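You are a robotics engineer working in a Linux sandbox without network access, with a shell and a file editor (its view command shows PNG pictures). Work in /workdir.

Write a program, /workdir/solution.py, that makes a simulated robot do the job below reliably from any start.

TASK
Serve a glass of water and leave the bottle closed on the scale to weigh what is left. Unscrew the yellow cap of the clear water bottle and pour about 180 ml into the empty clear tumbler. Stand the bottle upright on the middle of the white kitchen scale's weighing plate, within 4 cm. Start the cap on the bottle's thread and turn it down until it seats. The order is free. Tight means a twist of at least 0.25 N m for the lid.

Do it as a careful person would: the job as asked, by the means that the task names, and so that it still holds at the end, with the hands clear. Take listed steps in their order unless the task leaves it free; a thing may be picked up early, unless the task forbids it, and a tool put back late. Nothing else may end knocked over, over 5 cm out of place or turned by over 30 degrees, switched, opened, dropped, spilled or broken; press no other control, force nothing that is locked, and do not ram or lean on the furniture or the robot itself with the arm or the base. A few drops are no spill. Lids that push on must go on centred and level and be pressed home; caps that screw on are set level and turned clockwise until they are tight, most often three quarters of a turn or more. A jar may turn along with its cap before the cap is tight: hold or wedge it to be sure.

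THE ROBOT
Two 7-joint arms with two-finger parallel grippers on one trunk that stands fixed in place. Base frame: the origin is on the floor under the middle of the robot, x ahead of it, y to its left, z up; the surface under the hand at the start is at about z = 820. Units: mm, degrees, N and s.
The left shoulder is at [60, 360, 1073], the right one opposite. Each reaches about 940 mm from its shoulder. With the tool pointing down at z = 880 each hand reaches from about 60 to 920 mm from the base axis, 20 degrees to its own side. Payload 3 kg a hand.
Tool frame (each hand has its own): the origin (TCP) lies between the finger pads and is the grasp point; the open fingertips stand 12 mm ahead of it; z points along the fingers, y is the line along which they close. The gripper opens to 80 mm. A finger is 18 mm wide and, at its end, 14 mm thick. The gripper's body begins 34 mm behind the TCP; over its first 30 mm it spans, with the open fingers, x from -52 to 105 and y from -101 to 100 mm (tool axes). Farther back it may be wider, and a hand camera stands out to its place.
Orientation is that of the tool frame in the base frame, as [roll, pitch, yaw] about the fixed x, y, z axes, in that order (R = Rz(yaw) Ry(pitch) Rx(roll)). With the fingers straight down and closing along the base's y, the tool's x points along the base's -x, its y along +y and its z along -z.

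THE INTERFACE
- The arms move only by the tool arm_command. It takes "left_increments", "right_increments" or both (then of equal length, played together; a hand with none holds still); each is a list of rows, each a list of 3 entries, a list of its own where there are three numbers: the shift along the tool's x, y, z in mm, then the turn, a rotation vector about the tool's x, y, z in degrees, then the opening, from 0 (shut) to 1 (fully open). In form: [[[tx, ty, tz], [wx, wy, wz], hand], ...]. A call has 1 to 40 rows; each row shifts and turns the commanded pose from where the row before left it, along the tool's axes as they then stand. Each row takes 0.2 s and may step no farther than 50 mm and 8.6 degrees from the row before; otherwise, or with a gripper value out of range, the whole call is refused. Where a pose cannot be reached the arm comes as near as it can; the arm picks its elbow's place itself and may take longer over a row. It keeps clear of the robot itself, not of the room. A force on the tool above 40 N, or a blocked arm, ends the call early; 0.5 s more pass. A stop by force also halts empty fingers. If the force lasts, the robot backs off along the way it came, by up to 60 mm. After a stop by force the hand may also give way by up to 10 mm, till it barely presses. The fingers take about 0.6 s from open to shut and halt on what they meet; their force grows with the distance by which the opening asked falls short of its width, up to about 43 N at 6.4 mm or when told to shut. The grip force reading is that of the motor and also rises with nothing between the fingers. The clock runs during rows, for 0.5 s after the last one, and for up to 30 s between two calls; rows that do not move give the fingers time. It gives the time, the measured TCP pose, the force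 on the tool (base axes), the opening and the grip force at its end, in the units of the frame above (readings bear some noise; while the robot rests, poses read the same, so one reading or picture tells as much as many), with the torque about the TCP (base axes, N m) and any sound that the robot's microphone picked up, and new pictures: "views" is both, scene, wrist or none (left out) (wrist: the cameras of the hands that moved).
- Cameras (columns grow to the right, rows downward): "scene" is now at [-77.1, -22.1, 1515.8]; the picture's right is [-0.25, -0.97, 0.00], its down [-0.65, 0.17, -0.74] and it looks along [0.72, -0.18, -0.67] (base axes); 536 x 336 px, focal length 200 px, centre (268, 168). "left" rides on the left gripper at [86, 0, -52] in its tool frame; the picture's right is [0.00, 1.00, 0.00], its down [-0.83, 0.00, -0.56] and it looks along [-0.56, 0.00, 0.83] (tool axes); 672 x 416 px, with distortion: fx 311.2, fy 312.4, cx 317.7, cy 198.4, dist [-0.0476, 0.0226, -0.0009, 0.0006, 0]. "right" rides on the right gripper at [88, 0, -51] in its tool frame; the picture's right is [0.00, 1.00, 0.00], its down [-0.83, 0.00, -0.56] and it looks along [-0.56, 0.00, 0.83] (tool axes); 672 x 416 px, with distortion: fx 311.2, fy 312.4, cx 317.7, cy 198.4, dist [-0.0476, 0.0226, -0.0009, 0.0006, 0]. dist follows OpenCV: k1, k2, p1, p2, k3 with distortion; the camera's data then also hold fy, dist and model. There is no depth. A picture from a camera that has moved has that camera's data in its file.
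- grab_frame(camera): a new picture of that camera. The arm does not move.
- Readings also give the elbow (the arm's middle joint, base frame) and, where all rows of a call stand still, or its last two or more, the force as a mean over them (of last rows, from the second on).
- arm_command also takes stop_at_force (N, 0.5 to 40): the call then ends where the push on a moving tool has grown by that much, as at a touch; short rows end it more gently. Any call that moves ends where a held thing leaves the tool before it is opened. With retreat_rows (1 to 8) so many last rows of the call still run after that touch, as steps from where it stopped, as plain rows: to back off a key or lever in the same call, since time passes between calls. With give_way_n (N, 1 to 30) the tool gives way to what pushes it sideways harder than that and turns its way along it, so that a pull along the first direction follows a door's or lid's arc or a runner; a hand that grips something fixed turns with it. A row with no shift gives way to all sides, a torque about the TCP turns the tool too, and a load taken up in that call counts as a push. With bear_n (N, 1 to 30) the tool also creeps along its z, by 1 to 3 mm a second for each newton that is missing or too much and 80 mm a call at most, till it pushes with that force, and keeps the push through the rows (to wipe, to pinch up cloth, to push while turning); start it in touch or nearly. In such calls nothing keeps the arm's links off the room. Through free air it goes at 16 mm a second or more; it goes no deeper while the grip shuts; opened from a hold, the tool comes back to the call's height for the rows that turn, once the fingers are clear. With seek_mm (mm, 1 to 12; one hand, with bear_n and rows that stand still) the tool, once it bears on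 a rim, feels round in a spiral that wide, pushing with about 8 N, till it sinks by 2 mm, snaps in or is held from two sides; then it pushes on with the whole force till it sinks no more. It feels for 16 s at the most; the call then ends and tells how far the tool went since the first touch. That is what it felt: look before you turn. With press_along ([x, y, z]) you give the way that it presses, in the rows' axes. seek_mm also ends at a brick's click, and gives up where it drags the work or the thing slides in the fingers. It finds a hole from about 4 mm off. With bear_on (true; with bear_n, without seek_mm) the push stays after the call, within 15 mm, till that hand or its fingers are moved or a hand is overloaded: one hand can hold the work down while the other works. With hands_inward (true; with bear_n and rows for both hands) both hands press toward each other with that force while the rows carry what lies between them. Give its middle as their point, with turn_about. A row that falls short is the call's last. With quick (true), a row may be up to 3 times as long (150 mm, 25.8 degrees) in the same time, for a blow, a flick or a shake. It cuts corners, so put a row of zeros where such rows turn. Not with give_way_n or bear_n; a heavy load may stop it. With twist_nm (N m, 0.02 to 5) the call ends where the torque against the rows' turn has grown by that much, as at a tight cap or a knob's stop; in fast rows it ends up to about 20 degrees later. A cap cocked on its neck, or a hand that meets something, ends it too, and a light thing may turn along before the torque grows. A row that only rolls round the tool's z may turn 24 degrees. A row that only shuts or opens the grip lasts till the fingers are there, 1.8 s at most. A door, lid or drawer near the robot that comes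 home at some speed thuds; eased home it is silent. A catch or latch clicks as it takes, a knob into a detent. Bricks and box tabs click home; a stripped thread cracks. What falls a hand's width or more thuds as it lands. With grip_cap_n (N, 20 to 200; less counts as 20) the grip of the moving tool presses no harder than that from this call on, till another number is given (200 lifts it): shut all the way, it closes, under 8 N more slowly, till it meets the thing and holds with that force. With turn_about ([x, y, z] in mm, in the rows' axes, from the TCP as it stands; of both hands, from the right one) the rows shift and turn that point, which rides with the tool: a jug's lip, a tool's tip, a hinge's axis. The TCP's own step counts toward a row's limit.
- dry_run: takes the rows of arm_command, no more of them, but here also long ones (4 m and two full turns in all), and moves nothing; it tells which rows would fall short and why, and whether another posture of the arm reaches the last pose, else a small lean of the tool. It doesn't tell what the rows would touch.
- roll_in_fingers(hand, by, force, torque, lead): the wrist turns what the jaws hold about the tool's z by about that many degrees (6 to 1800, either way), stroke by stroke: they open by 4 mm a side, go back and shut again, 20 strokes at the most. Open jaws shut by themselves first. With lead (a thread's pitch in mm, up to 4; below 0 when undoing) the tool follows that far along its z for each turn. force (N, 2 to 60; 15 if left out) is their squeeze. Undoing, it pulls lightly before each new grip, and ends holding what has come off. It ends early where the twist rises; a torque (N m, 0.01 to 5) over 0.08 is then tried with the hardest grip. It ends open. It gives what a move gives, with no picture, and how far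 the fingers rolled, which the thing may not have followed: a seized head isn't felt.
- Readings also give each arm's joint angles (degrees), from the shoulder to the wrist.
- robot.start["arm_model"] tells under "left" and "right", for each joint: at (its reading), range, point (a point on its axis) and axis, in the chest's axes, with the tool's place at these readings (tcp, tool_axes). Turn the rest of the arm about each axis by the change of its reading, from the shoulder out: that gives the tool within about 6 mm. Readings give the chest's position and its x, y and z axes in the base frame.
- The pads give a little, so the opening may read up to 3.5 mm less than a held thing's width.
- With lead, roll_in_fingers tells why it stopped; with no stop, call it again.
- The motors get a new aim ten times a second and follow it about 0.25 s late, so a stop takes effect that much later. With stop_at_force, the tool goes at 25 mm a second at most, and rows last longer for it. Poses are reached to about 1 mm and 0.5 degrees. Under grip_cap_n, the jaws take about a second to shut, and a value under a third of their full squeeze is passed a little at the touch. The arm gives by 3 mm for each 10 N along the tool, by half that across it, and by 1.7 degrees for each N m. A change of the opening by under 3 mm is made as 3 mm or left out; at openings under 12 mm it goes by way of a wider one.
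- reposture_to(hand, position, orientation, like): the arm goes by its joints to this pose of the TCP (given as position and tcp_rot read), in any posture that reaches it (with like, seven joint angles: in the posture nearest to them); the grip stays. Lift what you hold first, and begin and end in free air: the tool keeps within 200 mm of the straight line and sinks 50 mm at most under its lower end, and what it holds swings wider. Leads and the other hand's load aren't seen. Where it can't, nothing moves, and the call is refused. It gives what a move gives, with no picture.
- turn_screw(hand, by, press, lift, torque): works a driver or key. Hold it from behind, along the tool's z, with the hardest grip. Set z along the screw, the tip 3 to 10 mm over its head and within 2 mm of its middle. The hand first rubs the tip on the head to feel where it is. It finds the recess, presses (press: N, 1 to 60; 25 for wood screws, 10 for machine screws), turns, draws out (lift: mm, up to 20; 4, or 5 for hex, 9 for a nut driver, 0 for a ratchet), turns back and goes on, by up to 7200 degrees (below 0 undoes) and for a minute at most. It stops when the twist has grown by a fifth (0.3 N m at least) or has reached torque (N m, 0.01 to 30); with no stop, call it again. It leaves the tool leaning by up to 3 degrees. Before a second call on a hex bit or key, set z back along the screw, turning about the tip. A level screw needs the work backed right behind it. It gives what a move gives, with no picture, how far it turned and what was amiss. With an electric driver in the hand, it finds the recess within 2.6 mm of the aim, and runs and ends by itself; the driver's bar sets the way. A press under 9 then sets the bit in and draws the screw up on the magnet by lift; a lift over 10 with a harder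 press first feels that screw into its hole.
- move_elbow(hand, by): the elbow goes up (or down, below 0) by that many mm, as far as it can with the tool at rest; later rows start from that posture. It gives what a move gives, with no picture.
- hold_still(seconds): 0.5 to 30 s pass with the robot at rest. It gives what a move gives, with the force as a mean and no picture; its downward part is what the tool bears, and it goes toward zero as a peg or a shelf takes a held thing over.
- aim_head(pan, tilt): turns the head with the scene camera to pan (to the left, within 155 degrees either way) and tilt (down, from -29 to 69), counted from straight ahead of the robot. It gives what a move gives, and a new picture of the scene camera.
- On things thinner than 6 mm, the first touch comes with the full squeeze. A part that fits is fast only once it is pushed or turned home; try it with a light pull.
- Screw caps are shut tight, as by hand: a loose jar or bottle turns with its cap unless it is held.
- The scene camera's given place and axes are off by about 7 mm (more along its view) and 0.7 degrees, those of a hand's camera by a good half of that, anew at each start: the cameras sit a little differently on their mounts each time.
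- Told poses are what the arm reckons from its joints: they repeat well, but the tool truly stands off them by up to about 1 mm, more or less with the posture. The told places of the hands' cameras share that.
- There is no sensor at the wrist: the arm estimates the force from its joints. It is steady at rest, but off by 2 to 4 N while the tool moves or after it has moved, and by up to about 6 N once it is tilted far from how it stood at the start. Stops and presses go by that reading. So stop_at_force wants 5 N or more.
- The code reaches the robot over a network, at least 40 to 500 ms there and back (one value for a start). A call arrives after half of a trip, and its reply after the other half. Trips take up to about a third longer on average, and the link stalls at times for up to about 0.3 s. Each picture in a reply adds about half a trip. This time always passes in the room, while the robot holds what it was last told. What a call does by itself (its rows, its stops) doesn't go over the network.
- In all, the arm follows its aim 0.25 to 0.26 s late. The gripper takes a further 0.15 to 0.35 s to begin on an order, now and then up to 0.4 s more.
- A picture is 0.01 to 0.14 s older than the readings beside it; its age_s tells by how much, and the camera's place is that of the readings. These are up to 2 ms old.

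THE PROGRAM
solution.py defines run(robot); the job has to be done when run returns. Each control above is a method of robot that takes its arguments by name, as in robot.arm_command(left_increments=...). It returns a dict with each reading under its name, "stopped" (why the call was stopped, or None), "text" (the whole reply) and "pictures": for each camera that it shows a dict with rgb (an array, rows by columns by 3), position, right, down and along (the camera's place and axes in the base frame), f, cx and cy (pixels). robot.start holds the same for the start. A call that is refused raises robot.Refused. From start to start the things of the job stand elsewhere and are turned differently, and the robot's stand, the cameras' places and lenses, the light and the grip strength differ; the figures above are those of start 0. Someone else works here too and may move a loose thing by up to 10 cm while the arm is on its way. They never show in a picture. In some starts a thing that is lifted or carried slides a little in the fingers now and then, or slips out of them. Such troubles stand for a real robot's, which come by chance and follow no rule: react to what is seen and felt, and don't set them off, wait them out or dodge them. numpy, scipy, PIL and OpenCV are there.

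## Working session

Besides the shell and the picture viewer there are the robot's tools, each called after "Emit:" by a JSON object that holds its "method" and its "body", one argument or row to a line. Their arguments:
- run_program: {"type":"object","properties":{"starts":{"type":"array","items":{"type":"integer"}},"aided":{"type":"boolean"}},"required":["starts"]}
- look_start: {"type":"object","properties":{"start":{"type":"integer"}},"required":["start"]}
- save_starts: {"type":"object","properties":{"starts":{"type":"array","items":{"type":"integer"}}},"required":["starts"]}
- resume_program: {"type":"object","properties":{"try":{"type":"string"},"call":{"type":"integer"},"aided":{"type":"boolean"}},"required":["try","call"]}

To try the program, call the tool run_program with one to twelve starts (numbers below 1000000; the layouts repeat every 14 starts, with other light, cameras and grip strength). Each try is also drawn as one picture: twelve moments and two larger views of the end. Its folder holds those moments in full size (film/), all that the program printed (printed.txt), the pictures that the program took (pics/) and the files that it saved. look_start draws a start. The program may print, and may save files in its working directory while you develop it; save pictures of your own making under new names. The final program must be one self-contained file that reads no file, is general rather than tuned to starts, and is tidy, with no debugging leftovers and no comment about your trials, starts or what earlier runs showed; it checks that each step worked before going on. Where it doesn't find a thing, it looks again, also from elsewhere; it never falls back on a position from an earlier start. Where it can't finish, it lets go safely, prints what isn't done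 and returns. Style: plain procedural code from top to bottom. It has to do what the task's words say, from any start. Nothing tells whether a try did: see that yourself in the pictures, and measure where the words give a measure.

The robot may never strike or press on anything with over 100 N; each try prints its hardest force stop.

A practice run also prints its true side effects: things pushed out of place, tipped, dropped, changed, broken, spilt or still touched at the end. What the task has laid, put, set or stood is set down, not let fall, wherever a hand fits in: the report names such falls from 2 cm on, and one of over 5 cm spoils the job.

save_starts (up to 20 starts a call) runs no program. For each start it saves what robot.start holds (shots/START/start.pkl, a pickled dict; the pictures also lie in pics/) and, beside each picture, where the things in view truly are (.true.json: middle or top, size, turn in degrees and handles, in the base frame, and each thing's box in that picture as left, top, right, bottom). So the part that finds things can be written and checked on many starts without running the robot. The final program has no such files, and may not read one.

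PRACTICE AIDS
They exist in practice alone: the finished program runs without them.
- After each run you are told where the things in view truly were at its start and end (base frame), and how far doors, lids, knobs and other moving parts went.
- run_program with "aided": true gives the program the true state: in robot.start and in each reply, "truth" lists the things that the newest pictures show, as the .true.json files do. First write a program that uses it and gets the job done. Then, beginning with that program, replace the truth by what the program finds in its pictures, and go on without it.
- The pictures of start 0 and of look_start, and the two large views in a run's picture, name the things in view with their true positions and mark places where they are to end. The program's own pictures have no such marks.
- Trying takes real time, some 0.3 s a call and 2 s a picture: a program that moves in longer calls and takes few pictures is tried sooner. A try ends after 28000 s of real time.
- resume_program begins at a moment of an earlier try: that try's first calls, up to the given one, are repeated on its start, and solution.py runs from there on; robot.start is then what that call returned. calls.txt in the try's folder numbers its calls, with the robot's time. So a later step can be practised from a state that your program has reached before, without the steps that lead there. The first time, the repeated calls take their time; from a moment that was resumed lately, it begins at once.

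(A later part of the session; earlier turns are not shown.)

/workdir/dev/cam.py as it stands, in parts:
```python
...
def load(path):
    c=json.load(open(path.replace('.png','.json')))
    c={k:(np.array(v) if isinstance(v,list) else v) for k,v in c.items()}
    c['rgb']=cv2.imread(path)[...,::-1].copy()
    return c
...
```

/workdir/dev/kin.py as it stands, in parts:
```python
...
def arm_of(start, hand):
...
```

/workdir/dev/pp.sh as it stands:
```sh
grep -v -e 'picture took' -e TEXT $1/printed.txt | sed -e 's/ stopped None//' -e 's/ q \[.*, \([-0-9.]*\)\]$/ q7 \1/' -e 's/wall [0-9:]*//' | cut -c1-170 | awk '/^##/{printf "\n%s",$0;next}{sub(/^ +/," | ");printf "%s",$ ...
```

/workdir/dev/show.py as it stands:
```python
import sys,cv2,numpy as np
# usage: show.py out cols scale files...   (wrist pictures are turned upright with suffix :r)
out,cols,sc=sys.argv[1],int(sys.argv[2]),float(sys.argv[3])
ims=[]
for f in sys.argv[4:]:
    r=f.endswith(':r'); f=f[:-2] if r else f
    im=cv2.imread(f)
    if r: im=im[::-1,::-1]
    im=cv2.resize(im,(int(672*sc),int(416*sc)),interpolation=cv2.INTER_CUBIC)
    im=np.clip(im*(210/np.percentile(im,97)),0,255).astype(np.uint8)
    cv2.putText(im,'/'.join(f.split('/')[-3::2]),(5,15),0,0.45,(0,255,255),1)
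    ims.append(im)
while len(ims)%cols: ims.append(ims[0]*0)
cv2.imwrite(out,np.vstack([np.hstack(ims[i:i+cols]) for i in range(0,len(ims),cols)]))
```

View /workdir/start0/pics/000_scene.png

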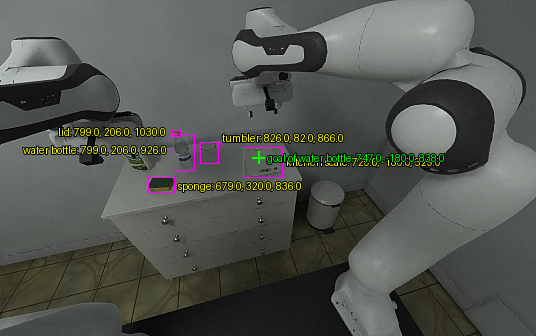

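```bash
cd /workdir; for f in dev/t3.py dev/t4.py dev/t5.py dev/t6.py dev/e1.py dev/e2.py; do echo "#### $f"; cat $f; done; cat shots/0/pics/000_right.true.json | head -c 2500; ls shots/0/pics
```

```text
#### dev/t3.py
from cam import *
from kin import *
import pickle, itertools
from scipy.optimize import least_squares
from scipy import ndimage as ni
np.set_printoptions(precision=2,suppress=True,linewidth=200)
def moved(c,x):
    C=np.column_stack([c['right'],c['down'],c['along']])
    C2=C@Rot.from_rotvec(x[3:],degrees=True).as_matrix()
    return {**c,'position':c['position']+C@x[:3],'right':C2[:,0],'down':C2[:,1],'along':C2[:,2]}
a=np.linspace(0,2*np.pi,48,endpoint=False)
def ring(r,z): return np.column_stack([r*np.cos(a),r*np.sin(a),0*a+z])
def pts(o,g):
    n=o['name']; c=np.array(o['centre'])
    if n=='lid': P=np.vstack([ring(g[0],1023),ring(g[1],1036)])
    if n=='tumbler': P=np.vstack([ring(g[2],820),ring(g[3],g[4])])
    if n=='water bottle': P=np.vstack([ring(g[5],820),ring(32,g[6]),ring(32,953),ring(g[7],1033),ring(16,1017)])
    if n=='kitchen scale':
        P=np.vstack([ring(g[8],z)+[sx*(110-g[8]),sy*(85-g[8]),0] for sx in(-1,1) for sy in(-1,1) for z in (g[9],838)])
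    if n=='kitchen scale tare button': P=ring(g[10],840)
    return P+[c[0],c[1],0]
V=[]
for i in range(20):
    s=pickle.load(open(f'../shots/{i}/start.pkl','rb'))
    for h in ['left','right']:
        c=s['pictures'][h]; T=json.load(open(f'../shots/{i}/pics/000_{h}.true.json'))['things']
        T=[o for o in T if 'box' in o and o['name'] in('lid','water bottle','tumbler','kitchen scale','kitchen scale tare button')]
        V.append((i,h,c,T))
def res(x,c,T,g):
    r=[]
    for o in T:
        u=project(moved(c,x),pts(o,g)); r+=list(np.r_[u.min(0),u.max(0)]-o['box'])
    return np.array(r)
g=np.array([16,16,33,40,912,26,828,13,20,822,9.])
X=np.zeros((len(V),6)); sig=np.array([3,3,3,.4,.4,.4])
for it in range(4):
    for k,(i,h,c,T) in enumerate(V):
        X[k]=least_squares(lambda x:np.r_[res(x,c,T,g)/.7,x/sig],X[k],loss='soft_l1').x
    g=least_squares(lambda g:np.concatenate([res(X[k],c,T,g) for k,(i,h,c,T) in enumerate(V)]),g,loss='soft_l1').x
    print(g)
for k,(i,h,c,T) in enumerate(V[:20]): print(i,h,len(T),X[k],res(0*X[k],c,T,g).std().round(1),res(X[k],c,T,g).std().round(2))
print(X.std(0),X.mean(0))
#### dev/t4.py
from vis0 import *
import pickle,json
np.set_printoptions(precision=1,suppress=True,linewidth=200)
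D=[];tiles=[]
for i in range(40):
    s=pickle.load(open(f'../shots/{i}/start.pkl','rb'))
    T={}
    for c in ['scene','left','right']:
        for o in json.load(open(f'../shots/{i}/pics/000_{c}.true.json'))['things']: T.setdefault(o['name'],o)
    for h in ['left','right']:
        c=s['pictures'][h]; img=balanced(c['rgb']); P=pads(img)
        v=np.clip(img*150,0,255).astype(np.uint8)
        for b in P:
            m=np.zeros(v.shape[:2],np.uint8); m[b[:,1].astype(int),b[:,0].astype(int)]=1
            v[(m-cv2.erode(m,np.ones((3,3))))>0]=(255,0,0)
        tiles.append(np.hstack([v[250:,100:250],v[250:,410:590]])[::2,::2])
        D.append((i,h,c,T,P,s[h+'_position'],s[h+'_tcp_rot']))
pickle.dump(D,open('D.pkl','wb'))
cv2.imwrite('../z.png',np.vstack([np.hstack(tiles[i:i+8]) for i in range(0,80,8)])[...,::-1])
print(max(b[:,1].max() for d in D for b in d[4]), sorted(int(max(b[:,1].max() for b in d[4])) for d in D)[-10:])
#### dev/t5.py
from vis0 import *
import pickle,json
from scipy.sparse import lil_matrix
np.set_printoptions(precision=2,suppress=True,linewidth=200)
D=pickle.load(open('D.pkl','rb'))
def moved(c,x):
    C=np.column_stack([c['right'],c['down'],c['along']])
    C2=C@Rot.from_rotvec(x[3:],degrees=True).as_matrix()
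    return {**c,'position':c['position']+C@x[:3],'right':C2[:,0],'down':C2[:,1],'along':C2[:,2]}
O=[]
for i,h,c,T,P,p,e in D:
    R=Rot.from_euler('xyz',e,degrees=True).as_matrix(); p=np.array(p)
    img=balanced(c['rgb']); o=dict(i=i,h=h,c=c,R=R,p=p,pad=np.array([b.mean(0) for b in P]),T=T)
    o['full']=max(b[:,1].max() for b in P)<414
    # rough calibration for finding things
    pp=p+np.array([[0,-44,3.],[0,44,3.]])@R.T
    x=least_squares(lambda x:np.r_[(project(moved(c,x),pp)-o['pad']).ravel(),x/[30,30,30,.1,.1,.3]],np.zeros(6)).x
    cc=moved(c,x); o['x']=x
    u=project(cc,np.array(T['lid']['centre'])-[0,0,3])
    for b in blobs(yellow(img),60):
        if np.linalg.norm(b.mean(0)-u)<12 and b[:,0].max()<668 and b[:,1].max()<412 and min(np.linalg.norm(b.mean(0)-q) for q in o['pad'])>70:
            o['cap']=(b@WAYS.T).max(0)+.5
    rd=ridge(img); t=np.array(T['tumbler']['centre'])*[1,1,0]
    best=(0,)
    ring=project(cc,circle(39,910)+t)
    for du in range(-10,11):
        for dv in range(-10,11):
            sc=np.tanh(sample(rd,ring+[du,dv])/.2).mean()
            if sc>best[0]: best=(sc,ring+[du,dv])
    if best[0]>.7:
        ring=best[1]; n=ring-ring.mean(0); n/=np.linalg.norm(n,axis=1)[:,None]
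        k=np.linspace(-3,3,25); w=sample(rd,ring[:,None]+k[None,:,None]*n[:,None])**3
        pts=ring+((w*k).sum(1)/w.sum(1))[:,None]*n
        o['rim']=(pts@WAYS.T).max(0)
    if 'kitchen scale tare button' in T:
        u=project(cc,np.array(T['kitchen scale tare button']['handles'][0]))
        if 15<u[0]<650 and 15<u[1]<400:
            g=img.mean(2); x0,y0=(u-18).astype(int).clip(0); w=g[y0:y0+36,x0:x0+36]
            B=blobs(cv2.morphologyEx((w<.65*np.median(w)).astype(np.uint8),cv2.MORPH_CLOSE,np.ones((3,3))),25)
            B=[b for b in B if np.linalg.norm(b.mean(0)+[x0,y0]-u)<8]
            if B: b=max(B,key=len); o['btn']=(b.min(0)+b.max(0))/2+[x0,y0]
    O.append(o)
print([sum(k in o for o in O) for k in('cap','rim','btn')])
G=[.6]
def capm(g): return np.vstack([circle(g[3],g[4]),circle(g[3],g[5]-2),circle(g[3]-2,g[5])])
def res(o,x,g,parts=False):
    g=g.copy(); g[1]=44.7; g[3]=16; g[4]=1017; g[5]=1036; sh=G[0]
    c=moved(o['c'],x); T=o['T']; r={}
    r['pad']=(project(c,o['p']+np.array([[g[0],-g[1]+g[8],g[2]],[g[0],g[1]+g[8],g[2]]])@o['R'].T)-o['pad']).ravel()/(1.0 if o['full'] else 3)
    if 'cap' in o: r['cap']=((project(c,capm(g)+np.array(T['lid']['centre'])*[1,1,0])@WAYS.T).max(0)-sh-o['cap'])/1.2
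    if 'rim' in o: r['rim']=((project(c,circle(g[6],g[7])+np.array(T['tumbler']['centre'])*[1,1,0])@WAYS.T).max(0)-o['rim'])/1.0
    if 'btn' in o: r['btn']=(project(c,np.array(T['kitchen scale tare button']['handles'][0]))-o['btn'])/.5
    r['prior']=x/[2.5,2.5,5,.3,.3,.3]
    return r if parts else np.concatenate(list(r.values()))
g0=np.array([0,44,3,16,1017,1036,39,911,0.]); N=len(O)
def f(v): return np.concatenate([res(o,v[9+6*k:15+6*k],v[:9]) for k,o in enumerate(O)])
v0=np.r_[g0,np.concatenate([o['x'] for o in O])]
L=[len(res(o,o['x'],g0)) for o in O]; Sp=lil_matrix((sum(L),len(v0))); a=0
for k,l in enumerate(L): Sp[a:a+l,:9]=1; Sp[a:a+l,9+6*k:15+6*k]=1; a+=l
v=least_squares(f,v0,jac_sparsity=Sp,loss='soft_l1',x_scale='jac',max_nfev=60).x
g=v[:9]; g[[1,3,4,5]]=44.7,16,1017,1036; X=v[9:].reshape(-1,6); print('g',g); print('X std',X.std(0),'mean',X.mean(0))
for key in('pad','cap','rim','btn'):
    print(key,np.concatenate([res(o,X[k],g,1)[key] for k,o in enumerate(O) if key in o]).std())
# errors with pad-only calibration
E={'left':[],'right':[]};E0=[];Er=[]
for k,o in enumerate(O):
    x=least_squares(lambda x:np.r_[res(o,x,g,1)['pad'],x/[2.5,2.5,5,.25,.25,.25]],np.zeros(6)).x
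    if 'cap' in o:
        for xx,EE in((x,E[o['h']]),(0*x,E0)):
            c=moved(o['c'],xx); t=np.array(o['T']['lid']['centre'])*[1,1,0]
            EE.append(least_squares(lambda d:(project(c,capm(g)+t+[*d,0])@WAYS.T).max(0)-o['cap'],[0,0]).x)
for n,e in(('left',E['left']),('right',E['right']),('raw',E0)): e=np.array(e); print(n,len(e),e.mean(0),e.std(0),np.abs(e).max(0))

print(np.array([res(o,X[k],g,1)['cap'] for k,o in enumerate(O) if 'cap' in o]).mean(0)*1.2)
for k,o in enumerate(O):
    if 'cap' in o and np.abs(res(o,X[k],g,1)['cap']).max()>2: print(o['i'],o['h'],X[k],res(o,X[k],g,1)['cap'].round(1))
print(np.median(np.abs(E['left']),0),np.median(np.abs(E['right']),0))
#### dev/t6.py
from vis0 import *
from cam import load
import pickle
np.set_printoptions(precision=2,suppress=True,linewidth=200)
s=pickle.load(open('../shots/0/start.pkl','rb'))
x=calibrate(s['pictures']['right'],np.array(s['right_position']),Rot.from_euler('xyz',s['right_tcp_rot'],degrees=True).as_matrix()); print(x)
def fit(c,b,model,p0,ways,free=2):
    h=(b@ways.T).max(0)+.3
    f=lambda d:(project(c,model+p0+np.r_[d,0,0][:3])@ways.T).max(0)-h
    r=least_squares(f,np.zeros(free)); return p0+np.r_[r.x,0][:3],r.fun
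cap=np.vstack([circle(15.5,197),circle(16,203),circle(16,214),circle(14.5,216)])
for f in ['003_start0/pics/023','003_start0/pics/026']:
    c=shifted(load(f'../runs/{f}_right.png'),x); b=max(blobs(yellow(balanced(c['rgb'])),100),key=len)
    for fr in(2,3): print(f,*fit(c,b,cap,np.array([748,-180,838.]),WAYS,fr))
tiles=[]
for f in ['003_start0/pics/037','005_start0/pics/121','005_start0/pics/124','003_start0/pics/035']:
    c=shifted(load(f'../runs/{f}_right.png'),x); img=balanced(c['rgb']); m=yellow(img)
    ring=np.vstack([circle(15.5,197),circle(15.5,200.5)])
    u=project(c,ring+[748,-180,838]); px=np.argwhere(m)[:,::-1]
    px=px[(px[:,1]<u[:,1].mean()+3)&(px[:,1]>u[:,1].min()-15)&(abs(px[:,0]-u[:,0].mean())<60)]
    a=np.radians(np.arange(-80,81,16)); W=np.column_stack([np.sin(a),-np.cos(a)])
    for fr in(2,3): print(f,*fit(c,px,ring,np.array([748,-180,838.]),W,fr))
    v=np.clip(img*150,0,255).astype(np.uint8); v[m]=(255,0,0); tiles.append(cv2.resize(v[130:400,240:420],None,fx=2,fy=2))
cv2.imwrite('../z.png',np.hstack(tiles)[...,::-1])
#### dev/e1.py
def run(robot):
    note(robot.start,'start')
    T=S['T']; b=np.array(T['water bottle']['centre']); pan=np.array(T['kitchen scale pan']['top'])
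    L=arm_of(robot.start,'left')
    R=side(20,5); g=np.array([b[0],b[1],925])-R[:,2]*4
    pre=g-R[:,2]*120
    hi=pre+[0,0,170]
    q,e=ik(L,hi,R,[16,39,4,103,-132,58,-29]); print(q,e)
    note(robot.reposture_to(hand='left',position=hi.tolist(),orientation=eul(R),like=q[0].tolist()),'repost')
    go(robot,'left',[(pre,R)],1)
    shot(robot,'left','a_left'); shot(robot,'scene','a_scene')
    go(robot,'right',[look([640,-120,1100],[760,200,930])],1)
    shot(robot,'right','a_right')
    go(robot,'left',[(g,R)],1,step=15)
    shot(robot,'right','b_right')
    grip(robot,'left',0,8)
    shot(robot,'right','c_right'); shot(robot,'left','c_left')
    print(S['T']['water bottle'])
    note(robot.hold_still(seconds=1),'still')
    go(robot,'left',[(g+[0,0,30],R)],0,step=10)
    note(robot.hold_still(seconds=1),'still')
    go(robot,'left',[(g+[0,0,120],R)],0,step=20)
    note(robot.hold_still(seconds=1),'still')
    note(shot(robot,'right','d_right')); print(S['T']['water bottle'])
    go(robot,'right',[([600,-420,1200],down(0))],1)
    R2=side(-15,5); g2=pan+[0,0,105]-R2[:,2]*4
    go(robot,'left',[(g2+[0,0,100],R2)],0)
    go(robot,'left',[(g2+[0,0,15],R2)],0)
    go(robot,'left',[(g2+[0,0,-5],R2)],0,step=4,stop_at_force=6)
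    note(shot(robot,'right','e_right')); print(S['T']['water bottle'])
    shot(robot,'scene','e_scene')
    grip(robot,'left',1)
    note(shot(robot,'right','f_right')); print(S['T']['water bottle'])
#### dev/e2.py
def run(robot):
    note(robot.start,'start')
    T=S['T']; b=np.array(T['water bottle']['centre']); pan=np.array(T['kitchen scale pan']['top'])
    L=arm_of(robot.start,'left')
    R=side(20,2); g=np.array([b[0],b[1],935])-R[:,2]*4
    pre=g-R[:,2]*100
    hi=pre+[0,0,170]
    q,e=ik(L,hi,R,[16,39,4,103,-132,58,-29]); print(q,e)
    note(robot.reposture_to(hand='left',position=hi.tolist(),orientation=eul(R),like=q[0].tolist()),'repost')
    go(robot,'left',[(pre,R)],1)
    go(robot,'left',[(g,R)],1,step=15)
    grip(robot,'left',0,8)
    go(robot,'left',[(g+[0,0,110],R)],0,step=20)
    go(robot,'right',[([560,-420,1200],down(0))],1)
    R2=side(-15,2); g2=pan+[0,0,115]-R2[:,2]*4
    go(robot,'left',[(g2+[0,0,100],R2)],0)
    go(robot,'left',[(g2+[0,0,15],R2)],0)
    go(robot,'left',[(g2+[0,0,-5],R2)],0,step=4,stop_at_force=6)
    shot(robot,'right','e_right'); tr('water bottle')
    grip(robot,'left',1)
    go(robot,'left',[(g2+[0,0,-20],R2)],1)
    go(robot,'right',[look([600,-400,1010],[660,-170,838])],1)
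    shot(robot,'right','f_right'); tr('water bottle','kitchen scale')
    grip(robot,'left',0,8)
    go(robot,'right',[([660,-380,1150],down(60))],1)
    c=np.array(S['T']['lid']['centre'])
    go(robot,'right',[(c+[0,0,80],down(75))],0.6)
    shot(robot,'right','f_right'); tr('water bottle','lid')
    c=np.array(S['T']['lid']['centre'])
    go(robot,'right',[(c+[0,0,5],down(75))],0.6,step=10)
    shot(robot,'right','f_right'); tr('water bottle','lid')
    for i in range(8):
        r=note(robot.roll_in_fingers(hand='right',by=-120,force=40,lead=-2.7),'roll')
        shot(robot,'right','f_right'); tr('water bottle','lid')
        if r['right_gripper_force']>5 : break
    p,R=pose('right')
    go(robot,'right',[(p+[0,0,40],R)],0,step=10)
    shot(robot,'right','f_right'); tr('water bottle','lid')
{"time_s": 0.0, "things": [{"name": "water bottle", "centre": [799.0, 206.0, 926.0], "size": [64.0, 64.0, 213.0], "yaw": -73.0, "tilt": 0, "foot_top_z": [820.0, 1033.0], "box": [514, 199, 643, 320]}, {"name": "tumbler", "centre": [826.0, 82.0, 866.0], "size": [80.0, 78.0, 92.0], "yaw": 58.0, "tilt": 0, "foot_top_z": [820.0, 912.0], "box": [439, 209, 508, 281]}, {"name": "kitchen scale pan", "top": [747.0, -180.0, 838.0], "size": [146.0, 140.0], "yaw": -90.0}, {"name": "kitchen scale tare button", "centre": [643.0, -235.0, 839.0], "handles": [[643.0, -235.0, 841.0]], "moves": "slides", "axis": [0.0, 0.0, -1.0], "now": -0.0, "shut_open": [0.0, 2.0], "box": [263, 125, 276, 137]}, {"name": "lid", "centre": [799.0, 206.0, 1030.0], "size": [32.0, 32.0, 13.0], "yaw": -73.0, "tilt": 0, "foot_top_z": [1023.0, 1036.0], "box": [615, 307, 655, 333]}, {"name": "kitchen scale", "centre": [729.0, -180.0, 829.0], "size": [170.0, 220.0, 18.0], "yaw": -90.0, "tilt": 0, "foot_top_z": [820.0, 838.0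], "box": [249, 112, 371, 237]}, {"name": "sponge", "centre": [679.0, 320.0, 836.0], "corners": [[701.0, 270.0, 823.0], [716.0, 359.0, 823.0], [657.0, 369.0, 837.0], [642.0, 281.0, 849.0]], "top_z": 852.0, "box": [599, 125, 675, 182]}]}000_left.json
000_left.png
000_left.true.json
000_right.json
000_right.png
000_right.true.json
000_scene.json
000_scene.png
000_scene.true.json
```

```bash
cd /workdir; python3 dev/show.py m0.png 2 1 shots/0/pics/000_left.png:r shots/0/pics/000_right.png:r shots/7/pics/000_left.png:r shots/7/pics/000_right.png:r shots/12/pics/000_left.png:r shots/12/pics/000_right.png:r; sh dev/pp.sh runs/007_start0 | head -60
```

```text
## start t 217.3  | left [794.7, 209.8, 1051.0] [-117.8, -84.2, -46.8] F [0.9, 0.4, -2.9] M [0.36, 0.37, -0.29] w 59.8 42.7 q7 -38.1 | right [789.4, -53.2, 1022.5] [-179.9, 25.8, -106.3] F [-1.6, 1.0, 0.3] M [-0.09, -0.25, -0.09] w 30.4 42.2 q7 -61.9
## go t 220.2  | left [795.1, 210.5, 1050.3] [-117.1, -84.1, -47.5] F [0.2, -1.1, -1.0] M [0.48, 0.57, -0.23] w 59.8 42.3 q7 -38.0 | right [601.5, -420.7, 1148.7] [180.0, 0.0, -119.7] F [-1.5, 0.5, 0.6] M [-0.09, -0.14, 0.04] w 30.4 42.8 q7 -66.8
## go t 223.8  | left [742.0, -179.1, 938.1] [-173.3, -87.9, -21.8] F [-0.3, -1.9, 0.3] M [0.42, 0.66, 0.07] w 59.8 42.3 q7 -37.1 | right [601.8, -420.7, 1149.6] [-179.9, -0.1, -119.7] F [-0.6, 2.1, -0.1] M [-0.19, -0.15, -0.03] w 30.4 42.7 q7 -66.7
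## go t 225.8  stopped stopped in row 4 (left hand): the force on the tool changed by as much as was asked; the commanded pose now lies on the row's line, as far along as | left [744.2, -178.6, 933.0] [177.8, -87.8, -12.9] F [-0.3, -2.6, 0.7] M [0.44, 0.81, 0.13] w 59.8 42.3 q7 -36.8 | right [601.9, -420.7, 1149.5] [180.0, -0.1, -119.7] F [-1.5, 1.8, 0.6] M [-0.14, -0.21, 0.03] w 30.4 42.5 q7 -66.7
## go t 228.9  | right [747.2, -181.9, 1095.1] [180.0, -0.2, -159.9] F [-1.1, 0.2, -0.9] M [0.04, 0.02, -0.01] w 30.4 42.2 q7 -3.6ring [ 748.1 -178.9] 0.4793225124565972 | TRUE water bottle {'centre': [748.0, -180.0, 945.0], 'yaw': -109.0, 'tilt': 0, 'foot_top_z': [838.0, 1051.0]} | TRUE lid {'centre': [746.0, -182.0, 1092.0], 'yaw': 78.0, 'tilt': 0, 'foot_top_z': [1085.0, 1098.0]}
## back t 232.9  | right [747.0, -181.5, 1095.1] [-179.9, 0.1, 19.8] F [-0.5, 0.7, -0.1] M [-0.1, -0.01, 0.07] w 30.4 42.1 q7 -176.3ring [ 747.2 -179.4] 0.4310054329664833 | TRUE water bottle {'centre': [748.0, -179.0, 945.0], 'yaw': -109.0, 'tilt': 0, 'foot_top_z': [838.0, 1051.0]} | TRUE lid {'centre': [747.0, -181.0, 1091.0], 'yaw': -103.0, 'tilt': 0, 'foot_top_z': [1085.0, 1098.0]}
## go t 234.3  | right [747.4, -178.6, 1066.5] [179.9, -0.1, 20.3] F [-1.8, 0.2, 0.7] M [-0.03, -0.22, -0.04] w 30.4 42.7 q7 -176.0
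## go t 236.9  stopped stopped in row 9 (right hand): the force on the tool changed by as much as was asked; the commanded pose now lies on the row's line, as far along a | right [747.9, -179.3, 1054.8] [179.8, -0.1, 20.3] F [0.7, -0.3, 3.5] M [-0.06, 0.15, 0.06] w 30.4 42.7 q7 -175.9 | TRUE water bottle {'centre': [749.0, -179.0, 945.0], 'yaw': -109.0, 'tilt': 0, 'foot_top_z': [838.0, 1051.0]} | TRUE lid {'centre': [748.0, -179.0, 1051.0], 'yaw': -102.0, 'tilt': 0, 'foot_top_z': [1045.0, 1058.0]}
## press t 238.3  | right [747.9, -179.3, 1054.8] [179.8, -0.1, 20.3] F [0.7, -0.3, 4.5] M [-0.06, 0.15, 0.06] w 30.4 42.2 q7 -175.9
## turn 29 t 239.8  | right [747.9, -179.3, 1054.4] [179.9, -0.2, -9.2] F [-1.7, 1.2, 2.8] M [0.02, -0.18, 0.01] w 30.4 42.5 q7 -147.8
## turn 29 t 241.5  | right [748.1, -179.2, 1054.0] [-180.0, -0.2, -37.9] F [0.9, 0.6, 5.5] M [-0.17, 0.17, 0.01] w 30.4 42.4 q7 -120.5
## turn 29 t 243.0  | right [748.1, -179.0, 1053.7] [-179.9, -0.2, -67.1] F [-0.8, -0.4, 3.9] M [0.01, -0.26, 0.07] w 30.4 42.7 q7 -92.5
## turn 29 t 244.7  | right [747.6, -179.0, 1053.6] [-179.7, -0.2, -96.2] F [1.3, -0.9, 0.2] M [0.04, -0.13, -0.06] w 30.4 42.0 q7 -64.6
## turn 29 t 246.2  | right [747.9, -179.3, 1053.4] [-179.9, -0.1, -125.2] F [2.4, -0.3, 2.3] M [-0.02, 0.07, 0.05] w 30.4 42.2 q7 -37.0
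## turn 29 t 247.8  | right [747.8, -179.2, 1053.1] [-179.8, 0.0, -154.0] F [0.8, 0.8, 3.6] M [-0.1, -0.07, 0.1] w 30.4 42.8 q7 -9.4
## turn 29 t 249.4  | right [747.9, -179.5, 1052.8] [-179.9, 0.1, 177.2] F [0.3, 0.6, 3.0] M [-0.11, -0.09, 0.09] w 30.4 42.4 q7 18.2
## turn 29 t 251.0  | right [747.7, -179.5, 1052.4] [180.0, 0.2, 148.2] F [0.1, 1.0, 2.1] M [-0.03, -0.19, 0.16] w 30.4 42.8 q7 46.0
## turn 29 t 252.5  | right [747.6, -179.7, 1052.1] [179.9, 0.2, 119.7] F [1.3, -0.2, 3.7] M [-0.07, -0.07, 0.32] w 30.4 42.3 q7 73.3
## turn 29 t 253.9  stopped stopped in row 4 (right hand): the torque grew by the amount asked; the commanded pose is now the measured one | right [747.9, -180.0, 1052.4] [179.8, 0.3, 105.9] F [-0.1, -0.3, 2.2] M [0.18, -0.23, 0.01] w 30.4 42.5 q7 86.5 | TRUE water bottle {'centre': [749.0, -179.0, 945.0], 'yaw': -117.0, 'tilt': 1, 'foot_top_z': [838.0, 1052.0]} | TRUE lid {'centre': [748.0, -179.0, 1049.0], 'yaw': -16.0, 'tilt': 1, 'foot_top_z': [1042.0, 1055.0]}
## still t 255.6  | left [742.7, -178.4, 933.1] [170.8, -88.2, -6.5] F [-1.8, -1.8, -2.1] M [0.4, 0.38, 0.0] w 59.0 43.6 q7 -35.3 | right [748.1, -179.7, 1052.1] [179.7, 0.3, 105.9] F [1.1, -0.8, 0.2] M [0.09, -0.34, -0.04] w 30.4 42.1 q7 86.5 | TRUE water bottle {'centre': [749.0, -180.0, 945.0], 'yaw': -117.0, 'tilt': 1, 'foot_top_z': [838.0, 1052.0]} | TRUE lid {'centre': [748.0, -179.0, 1048.0], 'yaw': -16.0, 'tilt': 1, 'foot_top_z': [1042.0, 1055.0]}
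## turn 4 t 257.3  | left [742.9, -178.5, 933.3] [168.7, -88.1, -5.3] F [-0.8, -1.4, -0.6] M [0.3, 0.56, -0.46] w 58.5 42.2 q7 -34.6 | right [747.6, -179.3, 1052.1] [179.6, 0.4, 102.9] F [1.2, -1.3, 1.0] M [0.04, -0.16, 0.49] w 30.4 42.3 q7 89.6
## turn 4 t 258.5  | left [743.0, -178.5, 933.3] [168.5, -88.0, -5.2] F [-0.2, -0.9, -0.9] M [0.3, 0.59, -0.59] w 58.5 41.8 q7 -34.6 | right [747.8, -179.3, 1052.1] [179.6, 0.4, 99.0] F [-0.4, -3.0, -0.7] M [0.13, -0.24, 0.58] w 30.4 41.9 q7 93.2
## turn 4 t 259.7  | left [742.7, -178.7, 933.2] [166.7, -88.1, -4.1] F [-1.4, -0.7, -0.8] M [0.28, 0.52, -0.9] w 58.2 40.0 q7 -33.8 | right [747.9, -179.6, 1052.1] [179.7, 0.4, 95.8] F [1.3, -2.4, -0.4] M [-0.03, -0.17, 0.9] w 30.4 42.2 q7 96.3 | TRUE water bottle {'centre': [749.0, -180.0, 945.0], 'yaw': -122.0, 'tilt': 1, 'foot_top_z': [838.0, 1052.0]} | TRUE lid {'centre': [748.0, -179.0, 1048.0], 'yaw': -26.0, 'tilt': 1, 'foot_top_z': [1042.0, 1055.0]}
## grip t 261.5  | left [743.5, -178.4, 933.2] [171.2, -88.1, -7.0] F [1.1, -1.1, -0.4] M [0.49, 0.61, -0.2] w 58.2 40.6 q7 -35.5 | right [748.0, -179.3, 1051.9] [179.9, 0.3, 94.3] F [-1.7, -2.6, -0.4] M [0.24, -0.12, 0.0] w 44.5 0.0 q7 97.8 | TRUE water bottle {'centre': [750.0, -180.0, 945.0], 'yaw': -120.0, 'tilt': 0, 'foot_top_z': [838.0, 1051.0]} | TRUE lid {'centre': [750.0, -179.0, 1048.0], 'yaw': -24.0, 'tilt': 0, 'foot_top_z': [1041.0, 1055.0]}
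```

View /workdir/m0.png

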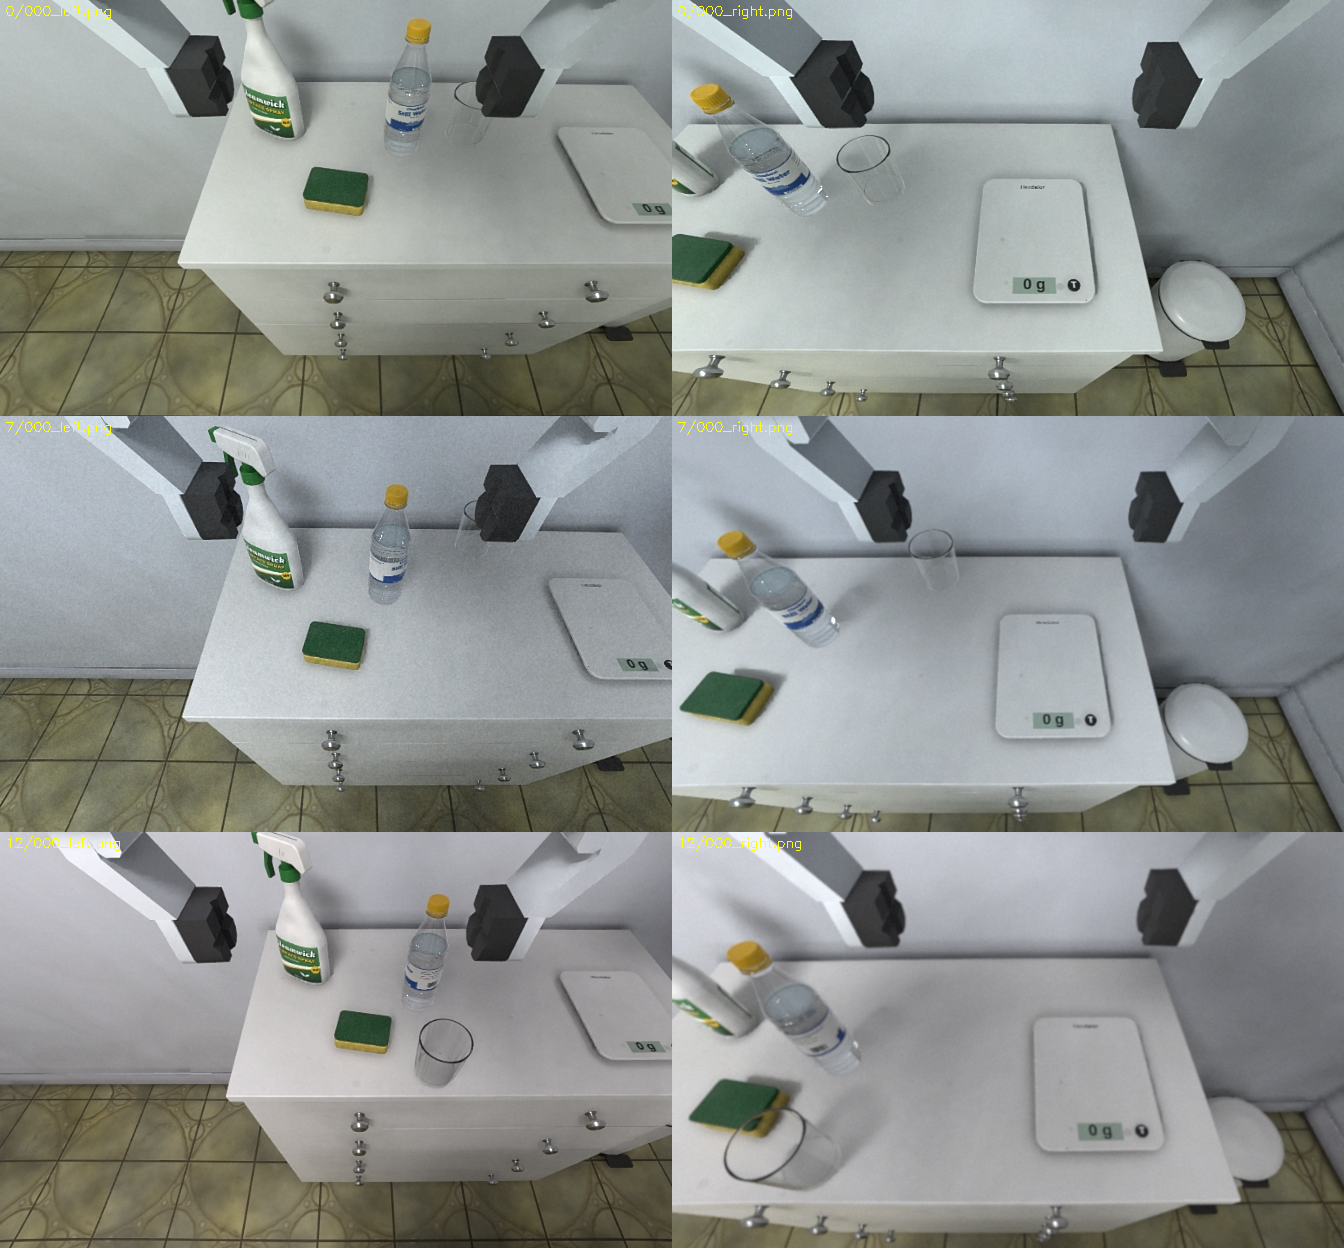

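```bash
cd /workdir/dev; cat > t7.py <<'EOF'
from kin import *
import pickle,json
np.set_printoptions(precision=1,suppress=True,linewidth=220)
L={}
for i in range(40):
    s=pickle.load(open(f'../shots/{i}/start.pkl','rb'))
    T={}
    for c in ['scene','left','right']:
        for o in json.load(open(f'../shots/{i}/pics/000_{c}.true.json'))['things']: T.setdefault(o['name'],o)
    f=lambda n,k='centre': T[n][k][:2] if n in T else None
    if i<28: print(i,'bottle',f('water bottle'),'tumbler',f('tumbler'),'pan',f('kitchen scale pan','top'),'sponge',f('sponge'),[ (n,T[n]['centre'][:2]) for n in T if 'spray' in n],'L',s['left_position'],'R',s['right_position'],s['left_tcp_rot'][2],s['right_tcp_rot'][2])
print(arm_of(s,'left')['range'].T, arm_of(s,'right')['range'].T)
print(s.keys(), s['pictures']['left'].keys())
EOF
python3 t7.py; fc-list 2>/dev/null | head; find / -name "*.ttf" -o -name "*.otf" 2>/dev/null | grep -v proc | head -20
```

```text
0 bottle [799.0, 206.0] tumbler [826.0, 82.0] pan [747.0, -180.0] sponge [679.0, 320.0] [] L [448.8, 290.8, 1176.7] R [555.5, -159.9, 1201.2] 179.9 179.9
1 bottle [821.0, 265.0] tumbler [885.0, 2.0] pan [747.0, -230.0] sponge [679.0, 270.0] [('spray bottle trigger', [867.0, 421.0]), ('spray bottle', [849.0, 390.0])] L [598.3, 295.9, 1257.3] R [524.4, -133.5, 1261.1] 179.9 179.9
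2 bottle [756.0, 176.0] tumbler [798.0, 52.0] pan [747.0, -180.0] sponge [679.0, 320.0] [] L [448.5, 275.2, 1217.0] R [650.0, -215.3, 1202.1] -179.9 180.0
3 bottle [749.0, 194.0] tumbler [804.0, -12.0] pan [747.0, -180.0] sponge [679.0, 320.0] [] L [554.3, 300.4, 1229.8] R [565.7, -206.5, 1234.2] 180.0 -180.0
4 bottle [716.0, 173.0] tumbler [735.0, 40.0] pan [747.0, -180.0] sponge None [] L [462.8, 315.7, 1261.7] R [588.4, -117.5, 1167.4] 179.9 180.0
5 bottle [706.0, 152.0] tumbler [837.0, 129.0] pan [747.0, -130.0] sponge [679.0, 370.0] [('spray bottle', [849.0, 490.0])] L [567.0, 285.4, 1187.3] R [571.9, -198.2, 1260.3] 179.9 180.0
6 bottle [654.0, 185.0] tumbler [786.0, 119.0] pan [747.0, -180.0] sponge [679.0, 320.0] [('spray bottle trigger', [868.0, 471.0]), ('spray bottle', [849.0, 440.0])] L [560.1, 333.2, 1196.2] R [555.5, -144.2, 1262.6] 180.0 -180.0
7 bottle [808.0, 229.0] tumbler [942.0, 31.0] pan [747.0, -180.0] sponge [679.0, 320.0] [] L [491.3, 287.8, 1225.4] R [588.8, -134.9, 1228.2] -179.9 180.0
8 bottle [789.0, 122.0] tumbler [648.0, -13.0] pan [747.0, -180.0] sponge [679.0, 320.0] [('spray bottle trigger', [868.0, 471.0]), ('spray bottle', [849.0, 440.0])] L [606.4, 274.1, 1256.0] R [602.6, -258.2, 1223.5] 179.9 179.9
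9 bottle [826.0, 205.0] tumbler [781.0, 84.0] pan [747.0, -180.0] sponge [679.0, 320.0] [] L [477.8, 263.2, 1171.8] R [582.4, -129.7, 1221.3] 179.9 180.0
10 bottle [761.0, 98.0] tumbler [826.0, -34.0] pan [747.0, -180.0] sponge [679.0, 320.0] [] L [531.4, 241.6, 1223.6] R [645.2, -226.1, 1175.6] 179.9 179.8
11 bottle [678.0, 178.0] tumbler [865.0, 21.0] pan [747.0, -130.0] sponge None [] L [518.8, 298.2, 1263.6] R [508.9, -150.2, 1244.2] 179.9 -180.0
12 bottle [767.0, 211.0] tumbler [607.0, 199.0] pan [747.0, -180.0] sponge None [] L [425.2, 334.1, 1229.4] R [594.1, -81.6, 1185.5] -180.0 179.9
13 bottle [770.0, 82.0] tumbler [823.0, 190.0] pan [747.0, -230.0] sponge [679.0, 270.0] [('spray bottle trigger', [867.0, 421.0]), ('spray bottle', [849.0, 390.0])] L [644.0, 241.1, 1221.5] R [494.8, -214.2, 1219.1] 179.9 179.9
14 bottle [799.0, 206.0] tumbler [826.0, 82.0] pan [747.0, -180.0] sponge None [] L [462.6, 295.3, 1234.0] R [595.6, -107.9, 1172.6] -180.0 179.9
15 bottle [821.0, 265.0] tumbler [885.0, 2.0] pan [747.0, -230.0] sponge [679.0, 270.0] [('spray bottle trigger', [867.0, 421.0]), ('spray bottle', [849.0, 390.0])] L [596.8, 302.7, 1249.9] R [545.7, -176.9, 1221.0] 180.0 180.0
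16 bottle [756.0, 176.0] tumbler [798.0, 52.0] pan [747.0, -180.0] sponge None [] L [498.2, 317.0, 1253.9] R [584.5, -201.8, 1222.7] -180.0 -180.0
17 bottle [749.0, 194.0] tumbler [804.0, -12.0] pan [747.0, -180.0] sponge None [] L [431.5, 281.6, 1266.1] R [613.1, -226.2, 1189.6] 180.0 180.0
18 bottle [716.0, 173.0] tumbler [735.0, 40.0] pan [747.0, -180.0] sponge [679.0, 320.0] [('spray bottle trigger', [868.0, 471.0])] L [502.0, 310.8, 1198.3] R [517.6, -179.5, 1177.4] 179.9 180.0
19 bottle [706.0, 152.0] tumbler [837.0, 129.0] pan [747.0, -130.0] sponge [679.0, 370.0] [('spray bottle trigger', [868.0, 521.0])] L [524.5, 287.5, 1189.2] R [519.4, -114.2, 1257.3] -180.0 179.9
20 bottle [654.0, 185.0] tumbler [786.0, 119.0] pan [747.0, -180.0] sponge [679.0, 320.0] [('spray bottle trigger', [867.0, 472.0]), ('spray bottle', [849.0, 440.0])] L [602.8, 311.9, 1190.5] R [538.9, -114.4, 1195.4] -180.0 -179.9
21 bottle [808.0, 229.0] tumbler [942.0, 31.0] pan [747.0, -180.0] sponge [679.0, 320.0] [('spray bottle trigger', [868.0, 471.0])] L [595.5, 289.3, 1257.1] R [600.3, -205.7, 1272.7] -180.0 179.9
22 bottle [789.0, 122.0] tumbler [648.0, -13.0] pan [747.0, -180.0] sponge None [] L [462.7, 228.8, 1268.7] R [568.0, -189.9, 1171.1] 179.9 179.9
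23 bottle [826.0, 205.0] tumbler [781.0, 84.0] pan [747.0, -180.0] sponge [679.0, 320.0] [('spray bottle trigger', [868.0, 471.0])] L [601.6, 283.1, 1265.5] R [565.3, -193.1, 1273.2] 179.9 179.9
24 bottle [761.0, 98.0] tumbler [826.0, -34.0] pan [747.0, -180.0] sponge [679.0, 320.0] [('spray bottle trigger', [868.0, 471.0])] L [590.8, 280.5, 1253.1] R [529.2, -158.3, 1229.9] 180.0 -180.0
25 bottle [678.0, 178.0] tumbler [865.0, 21.0] pan [747.0, -130.0] sponge None [] L [509.0, 252.6, 1261.3] R [559.2, -217.2, 1239.3] 179.8 179.9
26 bottle [767.0, 211.0] tumbler [607.0, 199.0] pan [747.0, -180.0] sponge [679.0, 320.0] [('spray bottle trigger', [868.0, 471.0]), ('spray bottle', [849.0, 440.0])] L [536.3, 420.5, 1189.9] R [533.9, -141.2, 1226.0] 180.0 -180.0
27 bottle [770.0, 82.0] tumbler [823.0, 190.0] pan [747.0, -230.0] sponge [679.0, 270.0] [] L [565.2, 221.8, 1237.4] R [514.8, -238.5, 1244.0] -179.9 -180.0
[[-164.  -99. -164.    6. -164.  -33. -209.]
 [ 164.   99.  164.  174.  164.  179.  119.]] [[-164.  -99. -164.    6. -164.  -33. -209.]
 [ 164.   99.  164.  174.  164.  179.  119.]]
dict_keys(['stopped', 'text', 't', 'left_position', 'left_tcp_rot', 'left_contact_force', 'left_ft_torque', 'left_gripper_width', 'left_gripper_force', 'left_joint angles', 'left_elbow', 'right_position', 'right_tcp_rot', 'right_contact_force', 'right_ft_torque', 'right_gripper_width', 'right_gripper_force', 'right_joint angles', 'right_elbow', 'chest position', 'chest axes', 'head pan, tilt', 'pictures', 'arm_model']) dict_keys(['position', 'right', 'down', 'along', 'f', 'cx', 'cy', 'fy', 'dist', 'model', 'age_s', 'rgb'])
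```

```bash
cd /workdir; ls runs/002_start0/pics runs/003_start0/pics | head -80; python3 dev/show.py m0.png 2 1 runs/003_start0/pics/018_right.png:r runs/005_start0/pics/118_right.png:r $(ls runs/002_start0/pics/*right.png | sed -n '2p;3p;4p;5p' | sed 's/$/:r/')
```

```text
runs/002_start0/pics:
000_left.json
000_left.png
000_right.json
000_right.png
000_scene.json
000_scene.png
004_left.json
004_left.png
005_scene.json
005_scene.png
007_right.json
007_right.png
010_right.json
010_right.png
012_right.json
012_right.png
013_left.json
013_left.png
021_right.json
021_right.png

runs/003_start0/pics:
000_left.json
000_left.png
000_right.json
000_right.png
000_scene.json
000_scene.png
013_right.json
013_right.png
018_right.json
018_right.png
023_right.json
023_right.png
026_right.json
026_right.png
029_right.json
029_right.png
032_right.json
032_right.png
035_right.json
035_right.png
037_right.json
037_right.png
```

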